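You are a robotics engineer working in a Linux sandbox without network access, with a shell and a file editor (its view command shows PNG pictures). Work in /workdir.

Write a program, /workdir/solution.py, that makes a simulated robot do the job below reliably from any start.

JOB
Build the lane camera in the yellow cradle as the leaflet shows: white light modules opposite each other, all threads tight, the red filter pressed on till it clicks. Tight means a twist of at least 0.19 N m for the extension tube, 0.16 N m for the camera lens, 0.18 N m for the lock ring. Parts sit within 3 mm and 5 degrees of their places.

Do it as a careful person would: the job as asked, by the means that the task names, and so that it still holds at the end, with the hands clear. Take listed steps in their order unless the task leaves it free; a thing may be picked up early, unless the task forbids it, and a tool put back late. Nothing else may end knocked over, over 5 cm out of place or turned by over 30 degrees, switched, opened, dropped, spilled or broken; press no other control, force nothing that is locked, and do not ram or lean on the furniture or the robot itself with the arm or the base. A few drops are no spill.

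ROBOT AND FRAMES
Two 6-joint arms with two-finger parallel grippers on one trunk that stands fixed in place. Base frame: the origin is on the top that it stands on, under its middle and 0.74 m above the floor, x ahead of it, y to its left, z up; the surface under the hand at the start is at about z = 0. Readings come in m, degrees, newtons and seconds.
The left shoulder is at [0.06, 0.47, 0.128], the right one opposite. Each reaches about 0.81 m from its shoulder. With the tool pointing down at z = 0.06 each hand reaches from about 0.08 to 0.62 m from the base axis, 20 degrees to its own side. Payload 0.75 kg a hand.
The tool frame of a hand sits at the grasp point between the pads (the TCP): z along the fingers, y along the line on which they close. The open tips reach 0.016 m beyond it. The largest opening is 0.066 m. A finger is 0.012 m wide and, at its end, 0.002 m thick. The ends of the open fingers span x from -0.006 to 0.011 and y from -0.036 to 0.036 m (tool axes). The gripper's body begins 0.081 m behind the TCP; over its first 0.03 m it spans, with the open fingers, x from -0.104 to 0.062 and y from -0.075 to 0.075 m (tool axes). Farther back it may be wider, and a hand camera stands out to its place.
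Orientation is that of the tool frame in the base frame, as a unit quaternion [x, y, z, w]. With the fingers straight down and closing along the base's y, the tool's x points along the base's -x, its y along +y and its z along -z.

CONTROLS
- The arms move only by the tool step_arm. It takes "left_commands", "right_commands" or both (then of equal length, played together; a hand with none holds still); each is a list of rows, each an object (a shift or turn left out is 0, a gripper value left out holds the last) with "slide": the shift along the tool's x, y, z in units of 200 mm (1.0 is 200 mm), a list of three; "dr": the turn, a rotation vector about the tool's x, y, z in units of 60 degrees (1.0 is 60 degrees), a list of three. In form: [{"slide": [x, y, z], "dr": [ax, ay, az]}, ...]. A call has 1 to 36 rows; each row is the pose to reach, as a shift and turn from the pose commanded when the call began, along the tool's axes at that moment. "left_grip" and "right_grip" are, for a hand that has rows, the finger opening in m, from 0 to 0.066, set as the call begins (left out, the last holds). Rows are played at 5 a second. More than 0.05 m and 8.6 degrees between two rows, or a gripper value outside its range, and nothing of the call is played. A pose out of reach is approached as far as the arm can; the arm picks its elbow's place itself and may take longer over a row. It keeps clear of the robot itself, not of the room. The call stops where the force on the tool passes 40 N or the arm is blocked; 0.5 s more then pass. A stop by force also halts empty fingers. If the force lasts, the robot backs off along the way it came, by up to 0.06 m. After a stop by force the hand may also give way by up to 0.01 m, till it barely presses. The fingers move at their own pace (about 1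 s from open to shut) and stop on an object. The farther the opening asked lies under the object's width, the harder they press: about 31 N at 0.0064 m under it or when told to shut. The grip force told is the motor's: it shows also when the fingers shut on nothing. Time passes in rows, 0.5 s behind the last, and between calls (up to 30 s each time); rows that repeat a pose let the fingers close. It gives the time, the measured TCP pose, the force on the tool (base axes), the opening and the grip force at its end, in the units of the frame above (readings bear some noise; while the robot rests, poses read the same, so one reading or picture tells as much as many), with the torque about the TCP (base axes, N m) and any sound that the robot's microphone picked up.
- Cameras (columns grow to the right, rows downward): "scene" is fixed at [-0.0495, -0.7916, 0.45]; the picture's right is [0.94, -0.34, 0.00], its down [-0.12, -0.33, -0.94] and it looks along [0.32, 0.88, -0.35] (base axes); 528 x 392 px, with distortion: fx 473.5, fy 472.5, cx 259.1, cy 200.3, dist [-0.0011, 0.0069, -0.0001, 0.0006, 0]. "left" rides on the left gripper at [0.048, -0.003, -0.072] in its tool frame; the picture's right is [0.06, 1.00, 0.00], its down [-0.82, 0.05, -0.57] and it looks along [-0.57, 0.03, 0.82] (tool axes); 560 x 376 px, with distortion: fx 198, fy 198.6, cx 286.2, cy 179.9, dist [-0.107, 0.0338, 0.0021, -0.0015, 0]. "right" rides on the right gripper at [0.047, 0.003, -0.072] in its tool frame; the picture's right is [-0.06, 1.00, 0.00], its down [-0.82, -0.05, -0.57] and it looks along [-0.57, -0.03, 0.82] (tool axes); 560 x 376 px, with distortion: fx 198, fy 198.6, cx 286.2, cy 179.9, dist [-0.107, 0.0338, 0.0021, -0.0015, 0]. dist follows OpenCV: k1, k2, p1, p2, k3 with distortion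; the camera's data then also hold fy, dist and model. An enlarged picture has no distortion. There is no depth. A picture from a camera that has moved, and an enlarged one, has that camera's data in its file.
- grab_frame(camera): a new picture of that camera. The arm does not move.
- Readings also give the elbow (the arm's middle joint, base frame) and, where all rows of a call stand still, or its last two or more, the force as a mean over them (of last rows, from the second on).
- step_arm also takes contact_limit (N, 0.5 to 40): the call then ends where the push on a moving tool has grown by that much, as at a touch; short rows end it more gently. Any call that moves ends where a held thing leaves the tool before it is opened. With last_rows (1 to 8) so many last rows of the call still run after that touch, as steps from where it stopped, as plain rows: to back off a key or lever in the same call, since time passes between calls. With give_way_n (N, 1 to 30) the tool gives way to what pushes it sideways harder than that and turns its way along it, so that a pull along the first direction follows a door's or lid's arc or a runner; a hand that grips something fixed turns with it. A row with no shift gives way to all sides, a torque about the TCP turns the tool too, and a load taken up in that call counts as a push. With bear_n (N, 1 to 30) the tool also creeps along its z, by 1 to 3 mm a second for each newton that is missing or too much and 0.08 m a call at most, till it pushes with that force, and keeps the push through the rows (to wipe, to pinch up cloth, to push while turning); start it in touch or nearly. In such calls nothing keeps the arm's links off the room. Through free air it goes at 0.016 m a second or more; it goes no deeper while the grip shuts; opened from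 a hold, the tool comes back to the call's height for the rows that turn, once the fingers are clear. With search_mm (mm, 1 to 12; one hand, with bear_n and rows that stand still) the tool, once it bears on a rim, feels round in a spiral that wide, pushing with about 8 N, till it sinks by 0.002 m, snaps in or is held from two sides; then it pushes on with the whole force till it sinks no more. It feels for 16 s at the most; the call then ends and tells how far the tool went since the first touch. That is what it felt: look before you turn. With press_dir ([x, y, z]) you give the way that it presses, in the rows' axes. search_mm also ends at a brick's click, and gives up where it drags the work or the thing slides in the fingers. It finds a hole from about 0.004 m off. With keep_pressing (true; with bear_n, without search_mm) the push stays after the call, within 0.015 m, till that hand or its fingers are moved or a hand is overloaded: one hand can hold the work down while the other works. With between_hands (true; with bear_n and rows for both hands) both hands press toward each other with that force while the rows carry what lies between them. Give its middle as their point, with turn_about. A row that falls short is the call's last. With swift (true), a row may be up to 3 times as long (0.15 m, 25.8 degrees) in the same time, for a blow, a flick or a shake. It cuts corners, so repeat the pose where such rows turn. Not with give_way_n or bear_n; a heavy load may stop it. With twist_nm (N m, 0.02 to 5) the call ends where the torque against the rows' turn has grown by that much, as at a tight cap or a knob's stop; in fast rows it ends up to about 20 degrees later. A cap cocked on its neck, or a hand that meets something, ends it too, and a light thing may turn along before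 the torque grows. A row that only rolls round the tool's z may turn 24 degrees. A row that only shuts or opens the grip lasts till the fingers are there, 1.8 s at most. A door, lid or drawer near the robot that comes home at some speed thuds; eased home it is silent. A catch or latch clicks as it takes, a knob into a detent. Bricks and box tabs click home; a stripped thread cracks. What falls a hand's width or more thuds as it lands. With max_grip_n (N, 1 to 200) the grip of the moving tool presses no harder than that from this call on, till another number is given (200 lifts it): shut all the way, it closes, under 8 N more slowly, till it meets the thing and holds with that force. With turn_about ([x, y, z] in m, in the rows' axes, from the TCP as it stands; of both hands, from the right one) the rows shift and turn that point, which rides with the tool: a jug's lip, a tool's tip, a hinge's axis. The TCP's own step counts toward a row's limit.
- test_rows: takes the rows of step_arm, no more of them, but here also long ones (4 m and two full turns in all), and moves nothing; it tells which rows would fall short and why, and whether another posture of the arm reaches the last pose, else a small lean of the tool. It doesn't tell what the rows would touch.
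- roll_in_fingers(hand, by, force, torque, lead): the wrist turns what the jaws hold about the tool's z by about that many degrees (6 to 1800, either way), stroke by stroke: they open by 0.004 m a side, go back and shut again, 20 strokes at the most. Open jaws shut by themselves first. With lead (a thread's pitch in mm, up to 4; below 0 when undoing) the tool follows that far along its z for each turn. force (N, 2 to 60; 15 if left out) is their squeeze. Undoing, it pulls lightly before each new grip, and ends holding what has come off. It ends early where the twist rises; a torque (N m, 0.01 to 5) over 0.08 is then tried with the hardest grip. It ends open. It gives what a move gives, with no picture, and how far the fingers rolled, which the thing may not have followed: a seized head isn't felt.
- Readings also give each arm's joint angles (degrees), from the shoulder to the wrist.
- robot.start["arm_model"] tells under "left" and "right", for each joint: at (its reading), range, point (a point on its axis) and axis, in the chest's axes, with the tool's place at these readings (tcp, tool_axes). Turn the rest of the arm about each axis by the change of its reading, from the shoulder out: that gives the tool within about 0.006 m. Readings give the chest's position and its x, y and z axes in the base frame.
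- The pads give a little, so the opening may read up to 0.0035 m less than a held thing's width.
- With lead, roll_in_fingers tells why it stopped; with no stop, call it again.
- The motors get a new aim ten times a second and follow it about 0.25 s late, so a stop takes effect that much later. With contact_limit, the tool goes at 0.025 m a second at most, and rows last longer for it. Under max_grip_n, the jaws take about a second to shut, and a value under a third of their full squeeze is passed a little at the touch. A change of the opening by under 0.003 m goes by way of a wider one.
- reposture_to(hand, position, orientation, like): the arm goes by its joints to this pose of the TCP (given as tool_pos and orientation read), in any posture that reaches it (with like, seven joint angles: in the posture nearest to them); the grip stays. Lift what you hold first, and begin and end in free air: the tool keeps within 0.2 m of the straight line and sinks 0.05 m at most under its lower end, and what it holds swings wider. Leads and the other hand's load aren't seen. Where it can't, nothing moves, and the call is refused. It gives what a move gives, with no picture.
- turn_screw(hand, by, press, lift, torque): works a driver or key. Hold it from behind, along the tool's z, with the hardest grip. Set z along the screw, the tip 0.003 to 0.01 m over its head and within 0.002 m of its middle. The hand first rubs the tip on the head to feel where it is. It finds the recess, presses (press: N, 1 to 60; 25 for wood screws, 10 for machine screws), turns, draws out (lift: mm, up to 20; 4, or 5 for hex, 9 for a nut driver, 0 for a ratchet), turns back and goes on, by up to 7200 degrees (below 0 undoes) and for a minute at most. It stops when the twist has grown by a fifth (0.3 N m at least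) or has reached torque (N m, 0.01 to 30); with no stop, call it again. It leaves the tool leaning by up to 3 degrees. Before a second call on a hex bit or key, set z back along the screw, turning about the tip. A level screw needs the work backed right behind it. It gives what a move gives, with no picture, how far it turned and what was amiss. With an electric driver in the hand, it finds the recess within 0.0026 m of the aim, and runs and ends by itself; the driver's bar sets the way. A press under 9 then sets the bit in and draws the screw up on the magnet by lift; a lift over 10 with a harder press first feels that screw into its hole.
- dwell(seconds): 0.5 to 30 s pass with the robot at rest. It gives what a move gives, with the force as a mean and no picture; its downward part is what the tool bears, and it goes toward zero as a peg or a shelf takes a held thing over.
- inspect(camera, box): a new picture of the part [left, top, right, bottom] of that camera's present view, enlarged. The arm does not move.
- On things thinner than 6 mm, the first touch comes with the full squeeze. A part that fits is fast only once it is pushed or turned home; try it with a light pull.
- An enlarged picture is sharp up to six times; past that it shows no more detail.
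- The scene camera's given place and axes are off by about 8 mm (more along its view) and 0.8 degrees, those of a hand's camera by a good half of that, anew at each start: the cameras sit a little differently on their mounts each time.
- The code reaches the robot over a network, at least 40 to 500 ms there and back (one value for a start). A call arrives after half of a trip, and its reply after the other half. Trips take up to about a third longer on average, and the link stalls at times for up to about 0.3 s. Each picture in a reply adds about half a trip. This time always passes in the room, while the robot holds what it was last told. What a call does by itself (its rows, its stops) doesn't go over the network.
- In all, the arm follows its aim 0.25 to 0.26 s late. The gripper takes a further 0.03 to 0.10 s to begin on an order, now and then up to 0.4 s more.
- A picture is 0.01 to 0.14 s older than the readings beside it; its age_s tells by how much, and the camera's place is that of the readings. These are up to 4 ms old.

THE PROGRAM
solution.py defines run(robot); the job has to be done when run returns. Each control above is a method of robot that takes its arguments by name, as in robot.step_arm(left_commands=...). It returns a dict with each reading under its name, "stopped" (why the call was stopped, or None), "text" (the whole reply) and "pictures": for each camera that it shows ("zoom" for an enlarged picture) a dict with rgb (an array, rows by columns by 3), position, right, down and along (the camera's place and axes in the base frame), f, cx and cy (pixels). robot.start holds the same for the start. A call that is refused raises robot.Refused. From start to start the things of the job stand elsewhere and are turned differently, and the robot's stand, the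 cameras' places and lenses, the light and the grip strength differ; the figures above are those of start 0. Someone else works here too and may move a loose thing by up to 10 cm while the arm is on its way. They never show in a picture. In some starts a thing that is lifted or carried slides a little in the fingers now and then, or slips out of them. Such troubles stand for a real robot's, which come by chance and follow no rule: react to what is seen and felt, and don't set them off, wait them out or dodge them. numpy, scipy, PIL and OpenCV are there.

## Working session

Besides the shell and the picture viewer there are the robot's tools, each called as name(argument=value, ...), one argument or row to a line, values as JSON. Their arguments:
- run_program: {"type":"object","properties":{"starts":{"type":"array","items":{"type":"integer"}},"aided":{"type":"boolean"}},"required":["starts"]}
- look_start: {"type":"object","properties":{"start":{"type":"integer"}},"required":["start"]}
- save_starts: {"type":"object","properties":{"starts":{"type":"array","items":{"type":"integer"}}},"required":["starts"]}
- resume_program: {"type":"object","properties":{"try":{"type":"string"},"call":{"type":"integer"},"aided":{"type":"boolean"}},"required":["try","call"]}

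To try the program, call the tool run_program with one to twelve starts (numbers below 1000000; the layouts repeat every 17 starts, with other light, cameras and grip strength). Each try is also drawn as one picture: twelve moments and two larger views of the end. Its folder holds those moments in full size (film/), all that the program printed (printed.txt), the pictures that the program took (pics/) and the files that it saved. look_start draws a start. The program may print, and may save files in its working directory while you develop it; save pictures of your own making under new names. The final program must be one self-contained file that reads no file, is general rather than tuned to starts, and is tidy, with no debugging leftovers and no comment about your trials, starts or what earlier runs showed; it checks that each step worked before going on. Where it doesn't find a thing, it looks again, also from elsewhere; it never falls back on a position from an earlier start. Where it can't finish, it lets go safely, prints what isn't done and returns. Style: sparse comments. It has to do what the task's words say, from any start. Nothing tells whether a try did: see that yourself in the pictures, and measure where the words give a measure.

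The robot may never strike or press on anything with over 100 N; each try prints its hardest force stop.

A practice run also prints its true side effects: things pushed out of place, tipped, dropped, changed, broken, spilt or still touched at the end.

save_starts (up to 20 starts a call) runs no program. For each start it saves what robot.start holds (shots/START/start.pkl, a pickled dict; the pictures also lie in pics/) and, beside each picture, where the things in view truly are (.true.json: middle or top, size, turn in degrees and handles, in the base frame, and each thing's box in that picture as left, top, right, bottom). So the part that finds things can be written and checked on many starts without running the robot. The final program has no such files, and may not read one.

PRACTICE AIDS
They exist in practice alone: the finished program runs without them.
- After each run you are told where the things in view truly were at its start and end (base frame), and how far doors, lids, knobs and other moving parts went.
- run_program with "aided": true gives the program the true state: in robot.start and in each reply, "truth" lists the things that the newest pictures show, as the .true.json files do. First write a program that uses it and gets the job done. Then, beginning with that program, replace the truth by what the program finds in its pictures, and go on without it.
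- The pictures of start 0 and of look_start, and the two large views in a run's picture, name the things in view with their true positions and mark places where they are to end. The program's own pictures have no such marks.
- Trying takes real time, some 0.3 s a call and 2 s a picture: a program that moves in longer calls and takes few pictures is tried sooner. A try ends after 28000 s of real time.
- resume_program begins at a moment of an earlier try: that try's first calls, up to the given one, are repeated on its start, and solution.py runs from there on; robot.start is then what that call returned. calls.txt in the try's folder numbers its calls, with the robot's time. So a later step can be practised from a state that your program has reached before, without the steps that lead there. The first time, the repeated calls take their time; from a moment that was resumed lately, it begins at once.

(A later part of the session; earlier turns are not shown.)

```bash
cd /workdir; cat src/e_arm.py src/f_plan.py
```

```text
class Retry(Exception):
    """Something is not as it should be; the step has to be begun again."""


class Impossible(Exception):
    """The job can't be taken any further."""


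class Arm:
    """One arm, steered by where its tool is believed to be rather than by where it reads."""
    FRICTION = np.radians([0.08, 0.45, 0.33, 0.15, 0.17, 0.15])
    WANDER = spread(0.9, 0.2)
    # Joint offsets, the stand, the camera's mount, and what the rest does not explain nearby.
    PRIOR = np.r_[np.radians([1.2, 1.2, 1.2, 2.2, 1.5, 1.5]), spread(3, 0.6), spread((4, 4, 5), 0.5), WANDER]

    def __init__(self, robot, side, world):
        self.robot, self.side, self.world = robot, side, world
        self.chain = Chain(robot.start, side)
        self.shoulder = self.chain.point[1]
        self.whole = View(robot.start['pictures'][side])
        self.nominal_mount = inv(self.chain.tool) @ self.whole.read
        self.errors, self.span = np.zeros(24), world.allot(self.PRIOR)
        self.q, self.pictured, self.lean = self.chain.at, self.chain.at, np.zeros(6)
        self.held, self.calibrated = None, False
        self.note(robot.start)
        world.arms.append(self)

    def stand(self):
        return nudge(frame(self.shoulder), self.errors[6:12]) @ frame(-self.shoulder)

    def pose(self, q=None):
        T = self.chain.forward((self.q if q is None else q) + self.errors[:6])[0]
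        return nudge(self.stand() @ T, self.errors[18:])

    def mount(self):
        return nudge(self.nominal_mount, self.errors[12:18])

    def camera(self):
        return self.pose() @ self.mount()

    def rows(self):
        T, J = self.chain.jacobian(self.q + self.errors[:6])
        A = np.zeros((6, len(self.world.P)))
        A[:, self.span] = np.c_[J, lever(T[:3, 3] - self.shoulder), np.zeros((6, 6)), np.eye(6)]
        return A

    def camera_rows(self):
        R = self.pose()[:3, :3]
        A = lever(R @ self.mount()[:3, 3]) @ self.rows()
        A[:, self.span.start + 12:self.span.start + 18] = both(R)
        return A

    def solve(self, T, q=None):
        """Joint readings at which the tool truly stands at T, and the miss that remains."""
        goal = inv(self.stand()) @ nudge(T, -self.errors[18:])
        q, miss = self.chain.inverse(goal, (self.q if q is None else q) + self.errors[:6])
        return q - self.errors[:6], miss

    def note(self, reply):
        read = frame(reply[self.side + '_tool_pos'], Rot.from_quat(reply[self.side + '_orientation']).as_matrix())
        self.q = self.chain.inverse(read, np.radians(reply[self.side + '_joint angles'])[Chain.USED])[0]
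        self.width = reply[self.side + '_width']
        if self.held and self.held.kind == 'filter' and any(sound in reply['text'] for sound in ('snap', 'click')):
            self.held.clicked = True
        self.reply, self.skew = reply, None
        return reply

    def picture(self, box=None):
        if box is None:
            view = View(self.robot.grab_frame(camera=self.side)['pictures'][self.side])
        else:
            view = View(self.robot.inspect(camera=self.side, box=[int(b) for b in box])['pictures']['zoom'])
        read = view.read @ inv(self.nominal_mount)
        if self.skew is None:
            self.skew = frame(self.reply[self.side + '_tool_pos'] - read[:3, 3])
        self.q = self.chain.inverse(self.skew @ read, self.q)[0]
        keep = np.exp(-np.linalg.norm((self.q - self.pictured) * [1, 1, 1, 0.6, 0.6, 0.4]))
        near, P = slice(self.span.start + 18, self.span.stop), self.world.P
        P[near] *= keep
        P[:, near] *= keep
        P[near, near] += (1 - keep ** 2) * np.diag(self.WANDER ** 2)
        self.errors[18:] *= keep
        self.pictured = self.q
        view.T = self.camera()
        return view

    def guess(self, T):
        """The starting posture, swung and rolled towards the tool pose T."""
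        def bearings(pose):
            wrist = apply(pose, np.array([0, 0, -0.2])) - self.shoulder
            return np.array([np.arctan2(wrist[1], wrist[0]), np.arctan2(-pose[0, 1], pose[1, 1])])
        swing, yaw = wrap(bearings(T) - bearings(self.chain.tool))
        q = self.chain.at.copy()
        q[0] += swing * np.sign(self.chain.axis[0, 2])
        q[5] = wrap(q[5] + (yaw - swing) * np.sign(self.chain.axis[5, 2]))
        return q

    def posture(self, T, bend=15):
        """The natural joint readings for the tool pose T, or None if it is out of reach or bends the wrist too little."""
        if self.stretch(T) > 0.62:
            return None
        q, miss = self.solve(T, self.guess(T))
        room = np.minimum(q - self.chain.range[:, 0], self.chain.range[:, 1] - q)
        return q if miss < 1e-4 and room.min() > np.radians(5) and q[4] > np.radians(bend) else None

    def reaches(self, T):
        return self.stretch(T) < 0.602 and self.posture(T, 0) is not None

    def stretch(self, T):
        return np.linalg.norm(apply(T, np.array([0, 0, -0.2])) - self.shoulder)

    def rows_for(self, path, lean):
        back = inv(self.chain.forward(self.q + self.lean * self.FRICTION)[0])
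        steps = [back @ self.chain.forward(q + s * self.FRICTION)[0] for q, s in zip(path, lean)]
        return [{'slide': (d[:3, 3] / 0.2).tolist(), 'dr': (logm(d[:3, :3]) / np.radians(60)).tolist()} for d in steps]

    def play(self, path, grip=None, **options):
        """Pass through the joint positions in path, leading each joint by its friction."""
        lean, anchor, leans = self.lean, self.q, []
        for q in path:
            moved = np.abs(q - anchor) > self.FRICTION + np.radians(0.1)
            lean = np.where(moved, np.sign(q - anchor), lean)
            anchor = np.where(moved | ((q - anchor) * lean > 0), q, anchor)
            leans.append(lean)
        if grip is not None:
            options[self.side + '_grip'] = float(np.clip(grip, 0, 0.066))
        rows, self.lean = self.rows_for(path, leans), lean
        return self.send(rows, **options)

    def call(self, rows, **options):
        return self.note(self.robot.step_arm(**{self.side + '_commands': rows}, **options))['stopped'] or ''

    def send(self, rows, **options):
        """Play rows. Tells whether the touch or twist that was asked for ended them; any other mishap raises."""
        stopped = self.call(rows, **options)
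        if self.held and ('left the tool' in stopped or self.width < 0.008):
            item = self.held
            self.call([{'slide': [0, 0, 0]}] * 4, **{self.side + '_grip': 0.0})
            if self.width > 0.012:
                self.world.loosen(item, spread((3, 0.5, 6), (1, 8, 1)))
            else:
                self.held, item.local, item.holder, item.lost = None, item.T, None, True
            raise Retry(f'the {PARTS[item.kind].name} has slipped in the fingers')
        if stopped and 'asked' not in stopped:
            raise Retry(stopped)
        return bool(stopped)

    def roll(self, angle, step, **options):
        """Turn the tool about its own z, by about step for each row."""
        n = min(int(abs(angle) / step) + 1, 36)
        return self.send([{'dr': [0, 0, float(np.degrees(angle) / 60 * k / n)]} for k in range(1, n + 1)], **options)

    def spaced(self, corners, step):
        """Joint positions from the present one through the corners, at most step apart at the tool."""
        path = [self.q]
        for q in corners:
            start = path[-1]
            turn = np.abs(q - start)
            size = max(np.linalg.norm(diff(self.pose(q), self.pose(start))[:3]) / step, turn[0] * 0.55 / step,
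                       (turn[3] + abs(q[0] - start[0] - q[5] + start[5]) + abs((q - start)[[1, 2, 4]].sum())) / 0.125)
            path += list(np.linspace(start, q, int(size) + 2)[1:])
        return path[1:]

    def follow(self, path):
        for i in range(0, len(path), 36):
            self.play(path[i:i + 36])
            if np.linalg.norm(diff(self.pose(), self.pose(path[:i + 36][-1]))[:3]) > 0.04:
                raise Retry('the arm has stopped short')

    def shift(self, d, step=8 * MM, **options):
        """Move straight by d from where the tool stands."""
        here, path = self.pose(), [self.q]
        n = min(int(np.linalg.norm(d) / step) + 1, 36)
        for k in range(1, n + 1):
            path.append(self.solve(frame(np.multiply(d, k / n)) @ here, path[-1])[0])
        return self.play(path[1:], **options)

    def lower(self, depth):
        """Go down till something bears, which is expected after depth."""
        for way in (depth + 0.014, 0.014):
            if self.shift(-way * UP, step=0.0015, contact_limit=5):
                return

    def grip(self, width, rows=1, **options):
        return self.play([self.q] * rows, grip=width, **options)

    def sense(self):
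        """The sign with which the last joint turns the tool about its z."""
        return np.sign(self.chain.axis[5] @ self.chain.tool[:3, 2])

    def settle(self, goal, within=0.6 * MM, tries=4, again=True):
        """Come down on goal with every joint running the way it does in a descent, until it is met."""
        q = self.solve(goal)[0]
        up = self.solve(frame(0.006 * UP) @ goal, q)[0] - q
        up = np.where(up < 0, -1, 1) * np.maximum(np.abs(up), 3.2 * self.FRICTION)
        for k in range(tries + 2):
            e, settled = diff(goal, self.pose()), k or not again
            met = np.hypot(*e[:2]) < within and abs(e[2]) < 2 * MM and np.hypot(*e[3:5]) < 0.015
            if settled and met or k >= tries and np.linalg.norm(e[:3]) < 4 * MM:
                break
            aim = q + 0.35 * (self.q - q) * (settled and np.linalg.norm(e[:3]) < 2 * MM)
            self.play(self.spaced([aim + up], 0.02) + [aim + up, aim + up / 2, aim])
        return diff(goal, self.pose())

    def look(self, points=None, margin=0.0):
        """A picture, enlarged round the points if any are given, with the fingers masked out."""
        box = None
        if points is not None:
            self.whole.T = self.camera()
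            uv = self.whole.project(points)
            size = np.array([self.whole.w, self.whole.h])
            half = size / 2 * np.clip(((np.ptp(uv, axis=0) + 24 + 2 * margin * self.whole.scale(points.mean(0))) / size).max(), 1 / 5, 1)
            middle = np.clip((uv.min(0) + uv.max(0)) / 2, half, size - half)
            box = np.r_[middle - half, middle + half] if half[0] < 0.4 * size[0] else None
        view = self.picture(box)
        view.tool, view.jaws = inv(self.mount()), self.width
        for side in (-1, 1):
            view.clear &= ~view.hull(apply(self.pose(), finger_hull(self.width, side, 5)), view.f[0] / 120 + 1)
        return view

    def find_fingers(self, need):
        """Learn where the camera sits on the hand from the finger edges at several openings, if these match."""
        shots = []
        for width in (0.055, 0.03, 0.012):
            self.grip(width, 2)
            shots.append((self.picture([180, 95, 392, 237]), finger_edges(self.width)))
        T, eye = self.pose(), self.camera()
        for view, _ in shots:
            view.T = eye
        S = self.world.doubt(self, shots[0][0], T, self.rows())[1]
        starts = [frame(k * (T - eye)[:3, 3]) @ T for k in np.arange(-0.24, 0.25, 0.03)]
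        fits = [fit(*shots[0], search(*shots[0], [start], 0.016)[1], T, S)[0] for start in starts]
        best = max(fits, key=lambda found: sum(search(*shot, [found], 0)[0] for shot in shots))
        self.calibrated = np.mean([fit(*shot, best, T, S)[2] for shot in shots]) > need
        for view, edges in shots if self.calibrated else ():
            view.T = self.camera()
            self.world.measure(self, view, edges, self.pose(), self.rows(), start=view.T @ inv(eye) @ best)


def opening(kind):
    return min(2 * PARTS[kind].half * MM + 0.012, 0.066)


def upright(T):
    return T[2, 2] > 0.7


def lying(T):
    return abs(T[2, 2]) <= 0.7


def resting(kind, p, axis):
    """The pose of a part that rests on the bench at p with its axis up, down or level."""
    part = PARTS[kind]
    if abs(axis[2]) < 0.7:
        return frame(p + (part.half * UP - part.waist * axis) * MM, align(UP, axis))
    return frame(p) if axis[2] > 0 else frame(p + part.height * MM * UP, expm([np.pi, 0, 0]))


def hold_pose(kind, T, yaw, pitch=0.0, lean=0.0):
    """The tool's pose round a part that rests at T; yaw is rounded to what the part allows."""
    part = PARTS[kind]
    if lying(T):
        R = expm(lean * T[:3, 2]) @ down(UP, yaw + wrap(bearing(T[:3, 2]) - yaw, np.pi), pitch)[:3, :3]
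        return frame(apply(T, part.waist * MM * UP), R) @ frame([-0.003, 0, -0.0096])
    if not upright(T):
        return down(apply(T, min(part.waist, part.height - 10.5) * MM * UP), yaw, pitch) @ frame([-0.003, 0, -0.0096])
    if kind == 'body':
        yaw += wrap(bearing(T[:3, 0]) - yaw, np.pi / 2)
    tool = down(apply(T, (part.tips + 4 + (kind not in COLOURS) * 4 * abs(np.sin(pitch))) * MM * UP), yaw, pitch)
    if T[2, 2] < np.cos(np.radians(3)):
        tool = frame(tool[:3, 3], align(UP, T[:3, 2]) @ tool[:3, :3])
    return tool @ frame([0 if kind in TIGHT and not pitch else -0.003, 0, -0.0116])


def carry_pose(local, foot, yaw, axis=UP):
    """The tool's pose, heading for yaw, that brings a part held at local to foot with its axis along axis."""
    R = down(foot, yaw)[:3, :3]
    R = expm(R[:, 1] * np.arctan2(np.cross(R @ local[:3, 2], axis) @ R[:, 1], (R @ local[:3, 2]) @ axis)) @ R
    R = align(R @ local[:3, 2], axis) @ R
    return frame(foot - R @ local[:3, 3], R)


def headroom(kind, T):
    """How far the tool rises from its hold till the finger tips are well over the part."""
    part = PARTS[kind]
    return ((part.half + 6 if lying(T) else part.height - part.tips * upright(T)) + 12) * MM


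class Room:
    """What an arm has to keep clear of: placed shapes, and other things as distance functions."""

    def __init__(self, solids, fixed):
        self.solids, self.fixed = [(shape, inv(T)) for shape, T in solids], fixed
        self.middles = np.reshape([apply(T, shape.middle) for shape, T in solids], (-1, 3))
        self.radii = np.array([shape.radius for shape, _ in solids])

    def distance(self, X):
        return np.minimum(self.aside(X), X[:, 2])

    def aside(self, X):
        """Distance from everything but the bench's top."""
        d = cdist(self.middles, X) - self.radii[:, None]
        for k in np.flatnonzero(d.min(1) < 0.03):
            shape, back = self.solids[k]
            d[k] = shape.distance(apply(back, X))
        return np.vstack([d] + [f(X) for f in self.fixed]).min(0)

    def gap(self, arm, q, hand):
        """The least spare room round the hand (points and their needs) and the forearm."""
        points, needs = hand
        joints = arm.chain.forward(q)[1]
        links = np.linspace(joints[2], joints[4], 7)[1:]
        return min((self.distance(apply(arm.pose(q), points)) - needs).min(), self.distance(links).min() - 0.045)


def trunk(X):
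    """Distance from the robot's post and from the feet of its arms."""
    lean = np.maximum(X[:, 2] - 0.08, 0) * 0.3
    post = np.hypot(X[:, 0] + lean, X[:, 1]) - np.where(X[:, 2] < 0.11, 0.05, 0.035)
    foot = np.hypot(X[:, 0] - 0.06, np.abs(X[:, 1]) - 0.47)
    return np.min([post, np.maximum(foot - 0.1, X[:, 2] - 0.16)], axis=0)


def laden(arm, width=None):
    """The hand's points together with those of what it holds."""
    points, needs = hand_cloud(arm.width if width is None else width)
    if arm.held is None:
        return points, needs
    load = apply(arm.held.local, arm.held.shape.points[::3])
    return np.vstack([points, load]), np.r_[needs, np.zeros(len(load))]


def raised(arm, q, z):
    """Joints that lift the tool to z, drawn in towards the shoulder where its reach demands."""
    T = arm.pose(q)
    if z <= T[2, 3]:
        return q
    T = frame((z - T[2, 3]) * UP) @ T
    inward = unit((arm.shoulder - apply(T, np.array([0, 0, -0.2]))) * [1, 1, 0])
    while arm.stretch(T) > 0.6:
        T = frame(0.005 * inward) @ T
    return arm.solve(T, q)[0].clip(*(arm.chain.range + np.radians([4, -4])).T)


def route(arm, goal, room, low=0.0):
    """Joint positions that lead to goal by the lowest way with room to spare, or else by the roomiest."""
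    hand = laden(arm)
    ends = [(arm.pose(q)[:3, 3], room.gap(arm, q, hand)) for q in (arm.q, goal)]
    low = max(low, min(p[2] for p, _ in ends))
    best = (np.inf, None)
    for tuck in (False, True):
        for z in np.arange(low, 0.31, 0.025):
            corners = [raised(arm, arm.q, z), raised(arm, goal, z), goal]
            if tuck:
                middle = (corners[0] + corners[1]) / 2
                T = arm.pose(middle)
                corners.insert(1, arm.solve(frame(-0.12 * unit((T[:3, 3] - arm.shoulder) * [1, 1, 0])) @ T, middle)[0])
            lack = 0.0
            for q in arm.spaced(corners, 0.015):
                here = arm.pose(q)[:3, 3]
                need = min([0.025] + [gap - MM + 0.25 * np.linalg.norm((here - p)[:2]) for p, gap in ends])
                lack = max(lack, need - room.gap(arm, q, hand))
                if lack >= best[0]:
                    break
            if lack < best[0]:
                best = (lack, corners)
            if lack <= 0:
                return corners
    return best[1]


def cheapest(options):
    return min((o for o in options if o[0] < np.inf), key=lambda o: o[0], default=None)


def stance(arm, poses, kind, room, rise):
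    """The cost and key of the best of the poses {key: T} to stand at with open fingers and rise from, or None."""
    points, needs = hand_cloud(opening(kind))
    upper, options = points[:, 2] < 0.008, []
    for key, T in poses.items():
        stretch = max(arm.stretch(T), arm.stretch(frame(rise * UP) @ T))
        if stretch < 0.602:
            options.append((0.15 * arm.guess(T)[5] ** 2 + 3 * (1 + T[2, 2]) + np.exp((stretch - 0.595) / 0.012), key))
    best = None
    for cost, key in sorted(options, key=lambda o: o[0]):
        if best and cost > best[0] - 0.1:
            break
        X = apply(poses[key], points)
        gaps = room.distance(X) - needs
        if gaps.min() < -MM or gaps[upper].min() < 0:
            continue
        over = room.distance(np.vstack([X[upper] + k * rise * UP for k in (0.5, 1)])) - np.tile(needs[upper], 2)
        gap = min(gaps[upper].min(), over.min())
        cost += 3 * np.exp(-gap / 0.006)
        q = arm.posture(poses[key]) if gap > 0 and not (best and cost > best[0]) else None
        if q is not None and room.gap(arm, q, (points, needs)) >= -MM and arm.reaches(frame(rise * UP) @ poses[key]):
            best = cheapest([(cost + 2 * q[3] ** 2, key)] + [best] * bool(best))
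    return best
```

```bash
cd /workdir; grep -n "RESULT\|DROP\|RETRY\|Retry\|HOLD\|relocate" runs/023_start119/log.txt | head -60; cat runs/023_start119/printed.txt; cat runs/023_start124/printed.txt; cat runs/023_start132/printed.txt
```

```text
44:DROP red [ 344.7 -287.5   76.7] 2 6
99:!!!! pick Retry('the red light module is not where it was')
142:RESULT OK red
152:DROP body [408.9 140.4 137. ] 13 22
191:!!!! pick Retry('the camera body is not where it was')
312:RESULT FAILED body stop
322:DROP white [ 234.4 -153.4   73.1] 2 6
353:RESULT OK white
363:DROP cover [ 352.9 -126.5  147.5] 5 8
389:RESULT OK cover
399:DROP red [ 488.1 -253.4   86. ] 3 7
420:!!!! pick Retry('the red light module needs another hold')
526:!!!! pick Retry('the red light module needs another hold')
691:RESULT FAILED red stop
Trying again: the red light module is not where it was
OK red 226
Trying again: the camera body is not where it was
Trying again: not to be seen
Looking again: stop
Looking again: stop
FAILED body stop
OK white 66
OK cover 48
Trying again: the red light module needs another hold
Trying again: still out of reach
Trying again: the red light module needs another hold
Trying again: still out of reach
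Looking again: stop
Looking again: stop
FAILED red stop
The camera is built.
cpu 96
Trying again: still out of reach
Trying again: still out of reach
OK red 393
Trying again: the camera body is not where it was
Trying again: the camera body is not where it was
OK body 196
OK white 146
OK ring 68
Trying again: not to be seen
Trying again: not to be seen
Looking again: stop
FAILED red it has taken too long
The camera is built.
cpu 83
Trying again: the red light module is not where it was
Trying again: not to be seen
Trying again: not to be seen
Looking again: stop
Trying again: the red light module has slipped in the fingers
Looking again: stop
FAILED red stop
Trying again: the camera lens is not where it was
OK lens 106
The camera is built.
cpu 72
```

```bash
cd /workdir; cat dbg.py | head -120
```

```text
import pickle, os, time
SC=np.array([1e3,1e3,1e3,57.3,57.3,57.3]); np.set_printoptions(precision=1,suppress=True,linewidth=200)
NAMES={'camera body':'body','extension tube':'tube','camera lens':'lens','ring light housing':'housing','red light module':'red','white light module':'white','window cover':'cover','lock ring':'ring','red filter':'filter','module holder':'module holder','optics holder':'optics holder'}
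LOG=[]; OUT=open('log.txt','w',buffering=1)
def log(*a): print(*a,file=OUT)
def overlay(view, items):
    im=view.rgb.copy()
    for i,(shape,T) in enumerate(items):
        X,uv,n,_=visible_edges(view,shape,T,items[:i]+items[i+1:])
        for q in uv*16: cv2.circle(im,(int(q[0]),int(q[1])),10,(0,255,0),-1,cv2.LINE_AA,4)
    return im
def pack(view): return dict(png=cv2.imencode('.png',view.rgb)[1],f=view.f,c=view.c,dist=view.dist,T=view.T.copy(),read=view.read,clear=np.packbits(view.clear),tool=view.tool,jaws=view.jaws)
class Spy:
    def __init__(s,robot): s.r=robot; s.start=robot.start; s.Refused=robot.Refused; s.truth={}; s.latest=[]; s.take(robot.start); s.pics=0; s.calls=0; s.t=0
    def take(s,r):
        if r.get('truth'): s.latest=r['truth']
        for t in r.get('truth') or []: s.truth[(t['name'],round(t['centre'][0],3),round(t['centre'][1],3))]=t
        s.t=r.get('clock') or getattr(s,'t',0)
        return r
    def __getattr__(s,k):
        def f(**kw):
            s.pics+=k in('inspect','grab_frame'); s.calls+=1; assert s.calls<1500 and s.t<globals().get('HARD',2400),'budget'; r=s.take(getattr(s.r,k)(**kw))
            if k not in('inspect','grab_frame'):
                side='left' if 'left_commands' in kw or kw.get('hand')=='left' else 'right'
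                snd=[l for l in r['text'].split('\n') if 'sound' in l or 'hear' in l or 'click' in l or 'thud' in l or 'crack' in l]
                o={a:b for a,b in kw.items() if 'commands' not in a}
                if r['stopped'] or snd or set(o)-{'left_grip','right_grip','max_grip_n'} or o.get(side+'_grip')==0:
                    log(f"    c{s.calls} t={s.t:.0f} {o} F={r[side+'_wrist_force']} Tz={r[side+'_torque'][2]} w={r[side+'_width']} g={r[side+'_gripper_force']} j6={r[side+'_joint angles'][6]}",(r['stopped'] or '')[:70],snd or '')
            return r
        return f
_identify=identify; CUR={}
def identify(view,masks,outline,S,others,floor,fallen):
    t=time.process_time(); r=_identify(view,masks,outline,S,others,floor,fallen)
    LOG.append(dict(what='id',n=CUR['n'],view=pack(view),outline=outline,S=S,others=[([k for k in SHAPES if SHAPES[k] is sh][0],T) for sh,T in others],wood=CUR['wood'],r=r,fallen=fallen,truth=CUR['spy'].latest))
    if r[1]: log(f"   id {CUR['n']} at {outline.mean(0)[:2]*1e3} {np.linalg.norm(np.ptp(outline,axis=0))*1e3:.0f}: {r[1]} {r[0]:.2f} up={r[3][2,2]:.1f}")
    return r
_support=support
def support(view,shape,T,others):
    r=_support(view,shape,T,others); CUR.setdefault('sup',[]).append(r)
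    if len(CUR['sup'])==10: log('   support',np.array(CUR['sup']).round()); CUR['k']=CUR.get('k',0)+1; cv2.imwrite(f"s{CUR['k']:03d}.jpg",view.rgb[...,::-1]); CUR['sup']=[]
    return r
_settle=Arm.settle
def settle(a,*x,**k):
    c=CUR['spy'].calls; e=_settle(a,*x,**k); log(f"    settle x{CUR['spy'].calls-c} {e*SC}"); return e
Arm.settle=settle
_ff=Arm.find_fingers
def ff(a,need): _ff(a,need); log('  fingers',a.side,a.calibrated,a.errors[12:18]*SC)
Arm.find_fingers=ff
class DevBench:
    n=0; tag=''
    def __init__(s,robot):
        super().__init__(Spy(robot)); CUR['spy']=s.robot; CUR['n']=0
    def examine(s,arm,outline):
        s.n+=1; CUR['n']=s.n; CUR['wood']=s.wood[arm]; super().examine(arm,outline)
    def true(s,i):
        T=[t for t in s.robot.latest if NAMES.get(t['name'])==i.kind]
        if not T: return ''
        t=min(T,key=lambda t:np.linalg.norm(t['centre']-i.p)); return f" TRUE {t['centre'][:2]} z{t['foot_top_z'][0]} yaw{t['yaw']:.0f} tilt{t['tilt']}"
    def learn(s,arm,view,items=()):
        before={i:i.T if i.holder is not arm else i.local for i in items}
        met=super().learn(arm,view,items)
        s.n+=1; tag=s.tag
        log('  look',s.n,arm.side[0],'; '.join(f"{i.kind} {m:.2f}"+(f" {(diff(i.T if i.holder is not arm else i.local,before[i])*SC)[:5]}" if i in items else '') for i,m in met.items() if i in items or m>.3 and (i.fitted and i.kind not in COLOURS or i.holder is arm or i.kind=='cradle')),s.true(items[0]) if items else '')
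        im=overlay(view,[(i.shape,i.T) for i in met]); cv2.imwrite(f'v{s.n:03d}.jpg',im[...,::-1])
        LOG.append(dict(what='look',n=s.n,tag=tag,side=arm.side,q=arm.q,view=pack(view),tool=arm.pose(),width=arm.width,items=[(s.world.items.index(i),i.kind,i.T,i.holder is arm,m) for i,m in met.items()],sizes=dict(s.world.sizes),truth=s.robot.latest))
        return met
    def misfit(s,item,pocket):
        m=super().misfit(item,pocket)
        if m[0]<20: log('    misfit',np.array(m))
        return m
    def study(s,item):
        before=item.T[:3,2]; log(f't={s.robot.t:.0f} c{s.robot.calls} STUDY',item.kind); super().study(item); log('  studied',before*10,'->',item.T[:3,2]*10,item.p*1e3,s.true(item))
    def explore(s):
        super().explore(); s.draw_map(); log({k:round(float(v)*100,1) for k,v in s.world.sizes.items()})
        pickle.dump(([(i.kind,i.T,i.lost) for i in s.world.items],s.clutter.height),open('world.pkl','wb'))
    def draw_map(s):
        h=s.clutter.height; im=cv2.applyColorMap((np.sqrt(h/.285)*255).astype(np.uint8),cv2.COLORMAP_JET); im[h==0]=255; im=cv2.resize(im,None,fx=3,fy=3,interpolation=cv2.INTER_NEAREST)
        for i in s.world.known():
            for p in((i.points()-Clutter.CORNER)/Clutter.CELL+.5)*3: cv2.circle(im,(int(p[1]),int(p[0])),0,(0,0,0))
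        cv2.imwrite('map.png',im[::-1,::-1])
    def dump(s): pickle.dump((s.robot.start,LOG),open('data.pkl','wb'))
def _wrap(name):
    def f(s,*a,**k):
        d=[f'{x.kind}{x.p*1e3}' if isinstance(x,Item) else x.side if isinstance(x,Arm) else f'{x.arm.side} cost{x.cost:.1f} {np.degrees(x.angles).round()}' if isinstance(x,Hold) else x if isinstance(x,(str,int)) else '' for x in a]
        log(f't={s.robot.t:.0f} c{s.robot.calls} {name.upper()}',*d)
        try: return getattr(super(DevBench,s),name)(*a,**k)
        except Exception as e:
            if not hasattr(e,'told'): e.told=1; log('!!!!',name,repr(e))
            raise
    setattr(DevBench,name,f)
for _n in('pick','set_down','put_aside','relocate','insert','screw','press','check_seat','seek','seek_on_stack','lay_ready','fit_part','finish'): _wrap(_n)
```

```bash
cd /workdir; sed -n 399,530p runs/023_start119/log.txt | grep -v "settle\|^    c" | cut -c1-190
```

```text
DROP red [ 488.1 -253.4   86. ] 3 7
t=897 c592 SEEK_ON_STACK red[ 485.6 -254.3  135. ]
t=897 c592 SEEK red[ 485.6 -254.3  135. ]
  look 303 r cradle 0.66 
   id 304 at [ 458.7 -263.3] 39: red 0.45 up=-1.0
  look 305 r cradle 0.67 
   id 308 at [ 458.1 -260.8] 40: red 0.48 up=0.0
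   id 309 at [ 290.  -263.5] 167: housing 0.04 up=1.0
  look 310 r cradle 0.73 
   id 311 at [ 238. -657.] 67: tube 0.21 up=1.0
   id 312 at [ 456.9 -261.3] 41: red 0.56 up=0.0
t=918 c607 STUDY red
   support [-27. -13. -19.  -7.  20.  -7.  -6. -16.  18. -17.]
   support [-25. -11.  -7. -11.  23. -17. -18. -24.  19.  -9.]
  studied [-3.3  9.4  0.1] -> [-9.5 -3.  -0.3] [ 467.4 -259.3   10.2]  TRUE [0.467, -0.257] z-0.003 yaw-70 tilt90
t=934 c612 RELOCATE red[ 467.4 -259.3   10.2] 
t=934 c612 LAY_READY red[ 467.4 -259.3   10.2] 
t=934 c612 PICK red[ 467.4 -259.3   10.2] right cost3.0 [-163.   20.    8.]
  look 313 r red 0.93 [-0.4 -0.3 -0.4  0.1 -0.4]  TRUE [0.467, -0.257] z-0.003 yaw-70 tilt90
!!!! pick Retry('the red light module needs another hold')
t=941 c615 RELOCATE red[ 467.  -259.5    9.8] 
t=941 c615 LAY_READY red[ 467.  -259.5    9.8] 
t=941 c615 PICK red[ 467.  -259.5    9.8] right cost3.9 [-161.    0.    8.]
  look 314 r red 0.88 [ 0.2  0.4  1.2  0.5 -1.4]  TRUE [0.467, -0.257] z-0.003 yaw-70 tilt90
  look 315 r red 0.88 [ 0.3  0.3  0.4  0.  -0. ]  TRUE [0.467, -0.257] z-0.003 yaw-70 tilt90
  look 316 r red 0.90 [-0.2 -0.  -0.1 -0.1  0.1]  TRUE [0.467, -0.257] z-0.003 yaw-70 tilt90
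  look 317 r red 0.88 [-0.2  0.1  1.  -0.  -2.1]  TRUE [0.467, -0.258] z0.012 yaw-70 tilt89
t=953 c626 SET_DOWN right   
  look 318 r red 0.89 
  look 319 r red 0.92 [ 0.3  0.1 -0.6 -0.  -0.6]  TRUE [0.501, -0.351] z0.023 yaw61 tilt88
  look 320 r red 0.85 [ 0.2 -0.9  0.3  1.7  3. ]  TRUE [0.501, -0.354] z-0.003 yaw61 tilt90
t=970 c635 RELOCATE red[ 481.2 -355.5    9.7] 
t=970 c635 LAY_READY red[ 481.2 -355.5    9.7] 
t=970 c635 PICK red[ 481.2 -355.5    9.7] right cost0.3 [-30.   0.   0.]
  look 321 r red 0.85 [-0.1 -0.1  0.3  0.5  0.9]  TRUE [0.501, -0.354] z-0.003 yaw61 tilt90
  look 322 r red 0.86 [-0.1  0.1 -0.  -0.2 -0.3]  TRUE [0.501, -0.354] z-0.003 yaw61 tilt90
  look 323 r red 0.88 [-0.3  0.3  0.  -0.1 -0.2]  TRUE [0.501, -0.354] z-0.003 yaw61 tilt90
  look 324 r red 0.92 [-0.1  0.1  0.1  0.  -2.6]  TRUE [0.501, -0.355] z0.013 yaw61 tilt91
t=982 c646 SET_DOWN right   
  look 325 r red 0.89 
  look 326 r red 0.92 [ 0.2  0.1 -0.5  0.  -0.3]  TRUE [0.5, -0.353] z0.017 yaw61 tilt89
  look 327 r red 0.83 [1.3 1.5 0.1 1.1 2. ]  TRUE [0.502, -0.352] z-0.002 yaw61 tilt90
t=992 c655 RELOCATE red[ 481.  -352.3    9.7] 
t=992 c655 LAY_READY red[ 481.  -352.3    9.7] 
t=992 c655 PICK red[ 481.  -352.3    9.7] right cost0.3 [-30.   0.   0.]
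  look 328 r red 0.85 [ 0.3 -0.   0.5  1.   1.8]  TRUE [0.502, -0.352] z-0.002 yaw61 tilt90
  look 329 r red 0.86 [-0.4 -0.  -0.1 -0.1 -0.2]  TRUE [0.502, -0.352] z-0.002 yaw61 tilt90
  look 330 r red 0.87 [ 0.2 -0.  -0.1 -0.1 -0.2]  TRUE [0.502, -0.352] z-0.002 yaw61 tilt90
  look 331 r red 0.92 [ 0.3  0.1  0.1  0.  -2.7]  TRUE [0.501, -0.353] z0.013 yaw61 tilt90
t=1004 c666 SET_DOWN right   
  look 332 r red 0.86 
  look 333 r red 0.91 [ 0.2  0.1 -0.4  0.  -0.2]  TRUE [0.501, -0.354] z0.019 yaw61 tilt89
  look 334 r red 0.86 [0.6 0.1 0.4 1.7 2.9]  TRUE [0.501, -0.352] z-0.002 yaw61 tilt90
t=1014 c675 RELOCATE red[ 480.3 -353.     9.9] 
t=1014 c675 LAY_READY red[ 480.3 -353.     9.9] 
t=1014 c675 PICK red[ 480.3 -353.     9.9] right cost0.3 [-30.   0.   0.]
  look 335 r red 0.85 [ 0.1 -0.2 -0.1  0.4  0.7]  TRUE [0.501, -0.352] z-0.002 yaw61 tilt90
  look 336 r red 0.85 [-0.1  0.3  0.1 -0.1 -0.2]  TRUE [0.501, -0.352] z-0.002 yaw61 tilt90
  look 337 r red 0.87 [-0.  -0.2 -0.1 -0.1 -0.1]  TRUE [0.501, -0.352] z-0.002 yaw61 tilt90
  look 338 r red 0.92 [ 0.4 -0.   0.4 -0.  -3. ]  TRUE [0.5, -0.353] z0.012 yaw62 tilt90
t=1026 c686 SET_DOWN right   
  look 339 r red 0.89 
  look 340 r red 0.92 [ 0.2  0.1 -0.5 -0.  -0.3]  TRUE [0.501, -0.354] z0.019 yaw61 tilt89
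  look 341 r red 0.84 [ 0.2 -0.1  0.3  1.2  2.1]  TRUE [0.501, -0.355] z-0.002 yaw61 tilt90
t=1037 c695 RELOCATE red[ 480.1 -356.1    9.7] 
t=1037 c695 LAY_READY red[ 480.1 -356.1    9.7] 
t=1037 c695 PICK red[ 480.1 -356.1    9.7] right cost0.3 [-30.   0.   0.]
  look 342 r red 0.85 [ 0.4 -0.1  0.1  0.9  1.6]  TRUE [0.501, -0.355] z-0.002 yaw61 tilt90
  look 343 r red 0.85 [ 0.2  0.1  0.1 -0.1 -0.2]  TRUE [0.501, -0.355] z-0.002 yaw61 tilt90
  look 344 r red 0.87 [-0.2  0.2 -0.1 -0.1 -0.2]  TRUE [0.501, -0.355] z-0.002 yaw61 tilt90
  look 345 r red 0.93 [ 0.4  0.1 -0.  -0.  -3.1]  TRUE [0.499, -0.357] z0.014 yaw61 tilt90
t=1049 c706 SET_DOWN right   
  look 346 r red 0.91 
  look 347 r red 0.93 [ 0.2  0.1 -0.5 -0.  -0.3]  TRUE [0.502, -0.353] z0.019 yaw61 tilt89
  look 348 r red 0.85 [ 0.5  0.2 -0.1  1.3  2.2]  TRUE [0.502, -0.353] z-0.002 yaw61 tilt90
t=1059 c715 RELOCATE red[ 481.  -353.8    9.3] 
t=1059 c715 LAY_READY red[ 481.  -353.8    9.3] 
t=1059 c715 PICK red[ 481.  -353.8    9.3] right cost0.3 [-30.   0.   0.]
  look 349 r red 0.85 [ 0.4 -0.2  0.4  0.8  1.5]  TRUE [0.502, -0.353] z-0.002 yaw61 tilt90
  look 350 r red 0.86 [-0.2  0.2  0.  -0.1 -0.2]  TRUE [0.502, -0.353] z-0.002 yaw61 tilt90
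  look 351 r red 0.88 [-0.2  0.1  0.1 -0.1 -0.2]  TRUE [0.502, -0.353] z-0.002 yaw61 tilt90
  look 352 r red 0.91 [ 0.   0.1  0.3  0.  -2.8]  TRUE [0.5, -0.354] z0.012 yaw61 tilt91
t=1071 c726 SET_DOWN right   
  look 353 r red 0.87 
  look 354 r red 0.93 [ 0.2  0.1 -0.5  0.  -0.3]  TRUE [0.501, -0.353] z0.02 yaw61 tilt89
  look 355 r red 0.82 [ 0.4 -0.   0.3  1.1  1.9]  TRUE [0.501, -0.354] z-0.002 yaw61 tilt90
t=1082 c735 RELOCATE red[ 480.4 -354.7    9.4] 
t=1082 c735 PICK red[ 480.4 -354.7    9.4] right cost1.9 [-30. -40.   0.]
  look 356 r red 0.75 [-0.5  0.6 -1.9  0.2  0.4]  TRUE [0.501, -0.354] z-0.002 yaw61 tilt90
!!!! pick Retry('the red light module needs another hold')
t=1088 c738 RELOCATE red[ 480.  -354.1    7.5] 
t=1088 c738 LAY_READY red[ 480.  -354.1    7.5] 
t=1088 c738 PICK red[ 480.  -354.1    7.5] right cost0.4 [-30.   0.   0.]
  look 357 r red 0.85 [ 0.5 -0.6  2.6  1.   1.7]  TRUE [0.501, -0.354] z-0.002 yaw61 tilt90
```

```bash
cd /workdir; grep -n "RESULT\|DROP\|!!!!" runs/023_start124/log.txt runs/023_start132/log.txt; sed -n '/DROP red/,/RESULT OK red/p' runs/023_start124/log.txt | grep -v "settle\|^    c" | head -150| cut -c1-170
```

```text
runs/023_start124/log.txt:55:DROP red [ 367.7 -160.5  149.1] 7 16
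runs/023_start124/log.txt:309:RESULT OK red
runs/023_start124/log.txt:313:!!!! pick Retry('the camera body is not where it was')
runs/023_start124/log.txt:328:DROP body [319.6  63.4  58.2] 5 9
runs/023_start124/log.txt:348:!!!! pick Retry('the camera body is not where it was')
runs/023_start124/log.txt:405:RESULT OK body
runs/023_start124/log.txt:415:DROP white [430.8 289.1 156.7] 5 23
runs/023_start124/log.txt:483:RESULT OK white
runs/023_start124/log.txt:493:DROP ring [ 98.5 118.2 150.7] 5 13
runs/023_start124/log.txt:521:RESULT OK ring
runs/023_start124/log.txt:531:DROP red [ 108.3 -279.2  102.4] 3 17
runs/023_start124/log.txt:692:RESULT FAILED red it has taken too long
runs/023_start132/log.txt:40:!!!! pick Retry('the red light module is not where it was')
runs/023_start132/log.txt:58:DROP red [ 384.3 -203.8  167.4] 12 22
runs/023_start132/log.txt:289:!!!! set_down Retry('the red light module has slipped in the fingers')
runs/023_start132/log.txt:321:RESULT FAILED red stop
runs/023_start132/log.txt:329:!!!! pick Retry('the camera lens is not where it was')
runs/023_start132/log.txt:347:DROP lens [369.7 111.  108.4] 4 11
runs/023_start132/log.txt:372:RESULT OK lens
DROP red [ 367.7 -160.5  149.1] 7 16
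t=119 c93 SEEK_ON_STACK red[ 356.9 -105.   149. ]
t=119 c93 SEEK red[ 356.9 -105.   149. ]
  look 50 r cradle 0.80 
   id 51 at [ 420.5 -228. ] 43: red 0.76 up=-0.0
t=122 c97 STUDY red
   support [-24. -10.  23.  -8.  -8.  -6.  20.  -6. -16. -17.]
   support [-30. -15.  20. -10. -10. -12.  14.  -9. -24. -11.]
  studied [ 5.6 -8.3 -0.4] -> [ 5.9 -8.  -0.5] [ 411.8 -218.9   10.8]  TRUE [0.418, -0.229] z-0.003 yaw-146 tilt90
t=130 c101 RELOCATE red[ 411.8 -218.9   10.8] 
t=130 c101 LAY_READY red[ 411.8 -218.9   10.8] 
t=130 c101 PICK red[ 411.8 -218.9   10.8] right cost1.7 [-54.   0.   8.]
  look 52 r red 0.87 [-0.3  0.6  0.3  0.3  0.3]  TRUE [0.418, -0.229] z-0.003 yaw-146 tilt90
  look 53 r red 0.89 [ 0.1 -0.2 -0.2  0.3  0.2]  TRUE [0.418, -0.229] z-0.003 yaw-146 tilt90
  look 54 r red 0.88 [ 0.   0.1  0.1 -0.  -0.1]  TRUE [0.418, -0.229] z-0.003 yaw-146 tilt90
  look 55 r red 0.95 [-0.2 -0.1  0.1 -0.  -2.5]  TRUE [0.418, -0.231] z0.013 yaw-146 tilt90
t=144 c112 SET_DOWN right   
  look 56 r red 0.93 
  look 57 r red 0.93 [ 0.2  0.  -0.4  0.  -0.3]  TRUE [0.429, -0.359] z0.025 yaw-89 tilt89
  look 58 r red 0.87 [ 0.4 -0.1 -0.2  0.   3.4]  TRUE [0.428, -0.36] z-0.002 yaw-90 tilt90
t=156 c121 RELOCATE red[ 418.1 -360.4    9.6] 
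t=156 c121 LAY_READY red[ 418.1 -360.4    9.6] 
t=156 c121 PICK red[ 418.1 -360.4    9.6] right cost0.2 [0. 0. 0.]
  look 59 r red 0.83 [-0.2 -0.3  0.2 -0.   1.2]  TRUE [0.428, -0.36] z-0.002 yaw-90 tilt90
  look 60 r red 0.86 [-0.3  0.5  0.   0.  -0.3]  TRUE [0.428, -0.36] z-0.002 yaw-90 tilt90
  look 61 r red 0.86 [ 0.4 -0.1 -0.1  0.  -0.3]  TRUE [0.428, -0.36] z-0.002 yaw-90 tilt90
  look 62 r red 0.91 [ 0.7  0.   0.   0.  -3.1]  TRUE [0.427, -0.362] z0.014 yaw-91 tilt90
t=168 c132 SET_DOWN right   
  look 63 r red 0.93 
  look 64 r red 0.91 [ 0.2  0.  -0.4  0.  -0.4]  TRUE [0.429, -0.36] z0.018 yaw-90 tilt89
  look 65 r red 0.86 [ 0.1 -0.1 -0.1  0.   3.7]  TRUE [0.428, -0.359] z-0.002 yaw-90 tilt90
t=178 c141 RELOCATE red[ 417.2 -359.5    9.8] 
t=178 c141 LAY_READY red[ 417.2 -359.5    9.8] 
t=178 c141 PICK red[ 417.2 -359.5    9.8] right cost0.2 [-0.  0.  0.]
  look 66 r red 0.84 [ 0.  -0.3  0.1 -0.   1.1]  TRUE [0.428, -0.359] z-0.002 yaw-90 tilt90
  look 67 r red 0.84 [ 0.   0.3 -0.1 -0.  -0.1]  TRUE [0.428, -0.359] z-0.002 yaw-90 tilt90
  look 68 r red 0.86 [-0.  -0.1 -0.   0.1 -0.3]  TRUE [0.428, -0.359] z-0.002 yaw-90 tilt90
  look 69 r red 0.92 [ 0.5 -0.2 -0.4 -0.  -3.1]  TRUE [0.429, -0.361] z0.014 yaw-90 tilt91
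t=195 c155 SET_DOWN right   
  look 70 r red 0.93 
  look 71 r red 0.92 [ 0.2  0.  -0.4 -0.  -0.4]  TRUE [0.429, -0.359] z0.018 yaw-90 tilt89
  look 72 r red 0.80 [0.4 0.3 0.  0.  2. ]  TRUE [0.428, -0.359] z-0.002 yaw-91 tilt90
t=205 c164 RELOCATE red[ 417.5 -359.6   10.3] 
t=205 c164 LAY_READY red[ 417.5 -359.6   10.3] 
t=205 c164 PICK red[ 417.5 -359.6   10.3] right cost0.2 [0. 0. 0.]
  look 73 r red 0.84 [ 0.  -0.2 -0.2 -0.   2.2]  TRUE [0.428, -0.359] z-0.002 yaw-91 tilt90
  look 74 r red 0.87 [ 0.1  0.7  0.   0.  -0.4]  TRUE [0.428, -0.359] z-0.002 yaw-91 tilt90
  look 75 r red 0.86 [ 0.1 -0.  -0.1  0.  -0.1]  TRUE [0.428, -0.359] z-0.002 yaw-91 tilt90
  look 76 r red 0.92 [ 0.5 -0.1 -0.1 -0.  -3. ]  TRUE [0.427, -0.36] z0.015 yaw-90 tilt90
t=221 c178 SET_DOWN right   
  look 77 r red 0.92 
  look 78 r red 0.92 [ 0.2  0.  -0.5 -0.  -0.4]  TRUE [0.429, -0.36] z0.018 yaw-89 tilt89
  look 79 r red 0.87 [ 0.3  0.  -0.2 -0.   3.5]  TRUE [0.43, -0.359] z-0.002 yaw-90 tilt90
t=231 c187 RELOCATE red[ 419.6 -360.     9.9] 
t=231 c187 LAY_READY red[ 419.6 -360.     9.9] 
t=231 c187 PICK red[ 419.6 -360.     9.9] right cost0.2 [0. 0. 0.]
  look 80 r red 0.84 [ 0.5 -0.3  0.3 -0.   1.2]  TRUE [0.43, -0.359] z-0.002 yaw-90 tilt90
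  look 81 r red 0.84 [-0.2  0.2 -0.3  0.   0.1]  TRUE [0.43, -0.359] z-0.002 yaw-90 tilt90
  look 82 r red 0.86 [-0.   0.2 -0.   0.  -0.3]  TRUE [0.43, -0.359] z-0.002 yaw-90 tilt90
  look 83 r red 0.93 [ 0.5 -0.1 -0.5 -0.  -3.2]  TRUE [0.428, -0.361] z0.016 yaw-90 tilt91
t=245 c199 SET_DOWN right   
  look 84 r red 0.93 
  look 85 r red 0.92 [ 0.2  0.  -0.5 -0.  -0.4]  TRUE [0.429, -0.359] z0.019 yaw-90 tilt89
  look 86 r red 0.87 [ 0.2 -1.3  0.   0.   2.9]  TRUE [0.429, -0.362] z-0.002 yaw-90 tilt90
t=255 c208 RELOCATE red[ 418.4 -362.5   10.3] 
t=255 c208 LAY_READY red[ 418.4 -362.5   10.3] 
t=255 c208 PICK red[ 418.4 -362.5   10.3] right cost0.2 [0. 0. 0.]
  look 87 r red 0.85 [ 0.3 -0.1  0.5 -0.   1.3]  TRUE [0.429, -0.362] z-0.002 yaw-90 tilt90
  look 88 r red 0.86 [ 0.1  0.2 -0.3  0.   0. ]  TRUE [0.429, -0.362] z-0.002 yaw-90 tilt90
  look 89 r red 0.87 [-0.   0.  -0.   0.  -0.3]  TRUE [0.429, -0.362] z-0.002 yaw-90 tilt90
  look 90 r red 0.88 [ 0.3 -0.1  0.2 -0.  -1.1]  TRUE [0.428, -0.363] z0.015 yaw-90 tilt90
t=266 c219 SET_DOWN right   
  look 91 r red 0.92 
  look 92 r red 0.94 [ 0.4  0.  -0.5  0.  -1.5]  TRUE [0.429, -0.36] z0.019 yaw-89 tilt87
  look 93 r red 0.87 [ 0.6  0.1  0.1 -0.   3.3]  TRUE [0.43, -0.361] z-0.002 yaw-90 tilt90
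t=276 c228 RELOCATE red[ 419.3 -361.3   10.6] 
t=276 c228 LAY_READY red[ 419.3 -361.3   10.6] 
t=276 c228 PICK red[ 419.3 -361.3   10.6] right cost0.2 [0. 0. 0.]
  look 94 r red 0.84 [-0.  -0.5 -0.4 -0.   1.2]  TRUE [0.43, -0.361] z-0.002 yaw-90 tilt90
  look 95 r red 0.86 [ 0.1  0.4  0.   0.  -0.4]  TRUE [0.43, -0.361] z-0.002 yaw-90 tilt90
  look 96 r red 0.87 [-0.   0.1 -0.   0.1 -0.2]  TRUE [0.43, -0.361] z-0.002 yaw-90 tilt90
  look 97 r red 0.93 [ 0.7 -0.  -0.1 -0.  -2.8]  TRUE [0.43, -0.362] z0.015 yaw-90 tilt90
t=293 c242 SET_DOWN right   
  look 98 r red 0.94 
  look 99 r red 0.93 [ 0.2  0.  -0.3 -0.  -0.4]  TRUE [0.43, -0.36] z0.019 yaw-90 tilt89
  look 100 r red 0.87 [ 0.2 -0.3  0.  -0.   3.9]  TRUE [0.428, -0.359] z-0.002 yaw-90 tilt90
t=302 c250 RELOCATE red[ 417.8 -359.8   10.5] 
t=302 c250 LAY_READY red[ 417.8 -359.8   10.5] 
t=302 c250 PICK red[ 417.8 -359.8   10.5] right cost0.2 [0. 0. 0.]
  look 101 r red 0.84 [ 0.1 -0.2 -0.1 -0.   1.3]  TRUE [0.428, -0.359] z-0.002 yaw-90 tilt90
  look 102 r red 0.84 [ 0.   0.5 -0.  -0.  -0.4]  TRUE [0.428, -0.359] z-0.002 yaw-90 tilt90
  look 103 r red 0.87 [-0.  -0.4 -0.1  0.1 -0.2]  TRUE [0.428, -0.359] z-0.002 yaw-90 tilt90
  look 104 r red 0.92 [ 0.5  0.1 -0.3  0.  -2.5]  TRUE [0.428, -0.358] z0.015 yaw-91 tilt91
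t=314 c261 SET_DOWN right   
  look 105 r red 0.94 
  look 106 r red 0.94 [ 0.2  0.  -0.4  0.  -0.4]  TRUE [0.429, -0.361] z0.018 yaw-90 tilt89
  look 107 r red 0.88 [ 0.2  0.9  0.1 -0.   3.6]  TRUE [0.428, -0.357] z-0.001 yaw-90 tilt90
t=323 c269 RELOCATE red[ 417.8 -358.4   10.6] 
t=323 c269 LAY_READY red[ 417.8 -358.4   10.6] 
t=323 c269 PICK red[ 417.8 -358.4   10.6] right cost0.2 [1. 0. 0.]
  look 108 r red 0.84 [-0.  -0.2 -0.  -0.1  1.2]  TRUE [0.428, -0.357] z-0.001 yaw-90 tilt90
  look 109 r red 0.87 [ 0.2  0.3  0.1 -0.  -0.4]  TRUE [0.428, -0.357] z-0.001 yaw-90 tilt90
  look 110 r red 0.88 [ 0.  -0.  -0.   0.  -0.2]  TRUE [0.428, -0.357] z-0.001 yaw-90 tilt90
  look 111 r red 0.93 [ 0.9 -0.   0.1  0.  -2.7]  TRUE [0.428, -0.358] z0.016 yaw-90 tilt91
t=337 c282 SET_DOWN right   
  look 112 r red 0.93 
  look 113 r red 0.93 [ 0.2  0.1 -0.4  0.  -0.4]  TRUE [0.429, -0.359] z0.019 yaw-90 tilt89
  look 114 r red 0.86 [ 0.5  1.4  0.1 -0.   2.9]  TRUE [0.428, -0.358] z0.0 yaw-90 tilt90
t=348 c291 RELOCATE red[ 417.6 -358.9   10.7] 
t=348 c291 LAY_READY red[ 417.6 -358.9   10.7] 
t=348 c291 PICK red[ 417.6 -358.9   10.7] right cost0.2 [0. 0. 0.]
  look 115 r red 0.85 [ 0.1  0.1 -0.1 -0.1  1.1]  TRUE [0.428, -0.358] z0.0 yaw-90 tilt90
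  look 116 r red 0.85 [0.2 0.1 0.1 0.  0. ]  TRUE [0.428, -0.358] z0.0 yaw-90 tilt90
  look 117 r red 0.84 [ 0.1 -0.1 -0.1  0.   0. ]  TRUE [0.428, -0.358] z0.0 yaw-90 tilt90
  look 118 r red 0.85 [ 0.8 -0.1  0.3 -0.  -1.4]  TRUE [0.428, -0.359] z0.015 yaw-90 tilt91
t=362 c303 SET_DOWN right   
  look 119 r red 0.89 
  look 120 r red 0.92 [ 0.4  0.  -0.4 -0.  -1.6]  TRUE [0.43, -0.36] z0.021 yaw-90 tilt87
  look 121 r red 0.81 [ 0.6  1.9  0.  -0.   3.5]  TRUE [0.43, -0.356] z-0.002 yaw-90 tilt90
t=370 c311 RELOCATE red[ 419.8 -356.7   10.4] 
t=370 c311 LAY_READY red[ 419.8 -356.7   10.4] 
t=370 c311 PICK red[ 419.8 -356.7   10.4] right cost0.2 [1. 0. 0.]
  look 122 r red 0.84 [ 0.4 -0.   0.5 -0.1  1.8]  TRUE [0.43, -0.356] z-0.002 yaw-90 tilt90
  look 123 r red 0.86 [-0.4  0.  -0.2  0.  -0.3]  TRUE [0.43, -0.356] z-0.002 yaw-90 tilt90
  look 124 r red 0.86 [-0.   0.  -0.1  0.1 -0.2]  TRUE [0.43, -0.356] z-0.002 yaw-90 tilt90
  look 125 r red 0.92 [ 1.  -0.   0.1 -0.  -2.8]  TRUE [0.428, -0.356] z0.016 yaw-90 tilt91
t=387 c325 SET_DOWN right   
  look 126 r red 0.93 
  look 127 r red 0.93 [ 0.2  0.  -0.4  0.  -0.4]  TRUE [0.431, -0.36] z0.019 yaw-90 tilt89
  look 128 r red 0.85 [ 0.5 -0.2 -0.8  0.   3.2]  TRUE [0.426, -0.359] z-0.002 yaw-90 tilt90
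t=397 c334 RELOCATE red[ 415.9 -360.1    9.9] 
t=397 c334 LAY_READY red[ 415.9 -360.1    9.9] 
t=397 c334 PICK red[ 415.9 -360.1    9.9] right cost0.2 [0. 0. 0.]
  look 129 r red 0.84 [ 0.3 -0.1  0.2 -0.   1. ]  TRUE [0.426, -0.359] z-0.002 yaw-90 tilt90
  look 130 r red 0.85 [-0.1  0.6  0.   0.  -0.4]  TRUE [0.426, -0.359] z-0.002 yaw-90 tilt90
  look 131 r red 0.87 [ 0.  -0.2  0.1  0.1 -0.3]  TRUE [0.426, -0.359] z-0.002 yaw-90 tilt90
  look 132 r red 0.88 [ 0.4 -0.  -0.1 -0.  -1. ]  TRUE [0.425, -0.361] z0.016 yaw-90 tilt91
t=410 c346 SET_DOWN right   
  look 133 r red 0.93 
  look 134 r red 0.93 [ 0.4  0.1 -0.5 -0.  -1.5]  TRUE [0.429, -0.36] z0.018 yaw-91 tilt87
  look 135 r red 0.79 [ 0.5 -0.2 -0.2  0.   1.6]  TRUE [0.429, -0.358] z-0.002 yaw-90 tilt90
t=419 c354 RELOCATE red[ 418.3 -359.1   10.1] 
t=419 c354 PICK red[ 418.3 -359.1   10.1] right cost1.5 [  0. -40.   0.]
  look 136 r red 0.77 [-1.7 -0.4 -1.6 -0.   3. ]  TRUE [0.429, -0.358] z-0.002 yaw-90 tilt90
  look 137 r red 0.76 [-0.1  0.4 -0.1  0.  -0. ]  TRUE [0.429, -0.358] z-0.002 yaw-90 tilt90
  look 138 r red 0.78 [-0.1 -0.   0.1  0.  -0.1]  TRUE [0.429, -0.358] z-0.002 yaw-90 tilt90
  look 139 r red 0.87 [-0.7 -0.   0.2 -0.2 -2.2]  TRUE [0.427, -0.358] z0.011 yaw-90 tilt91
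t=434 c366 SET_DOWN right  
  look 140 r red 0.59 
  look 141 r red 0.84 [ 0.2 -0.  -0.2  0.   1.9]  TRUE [0.49, -0.359] z0.028 yaw-178 tilt2
```

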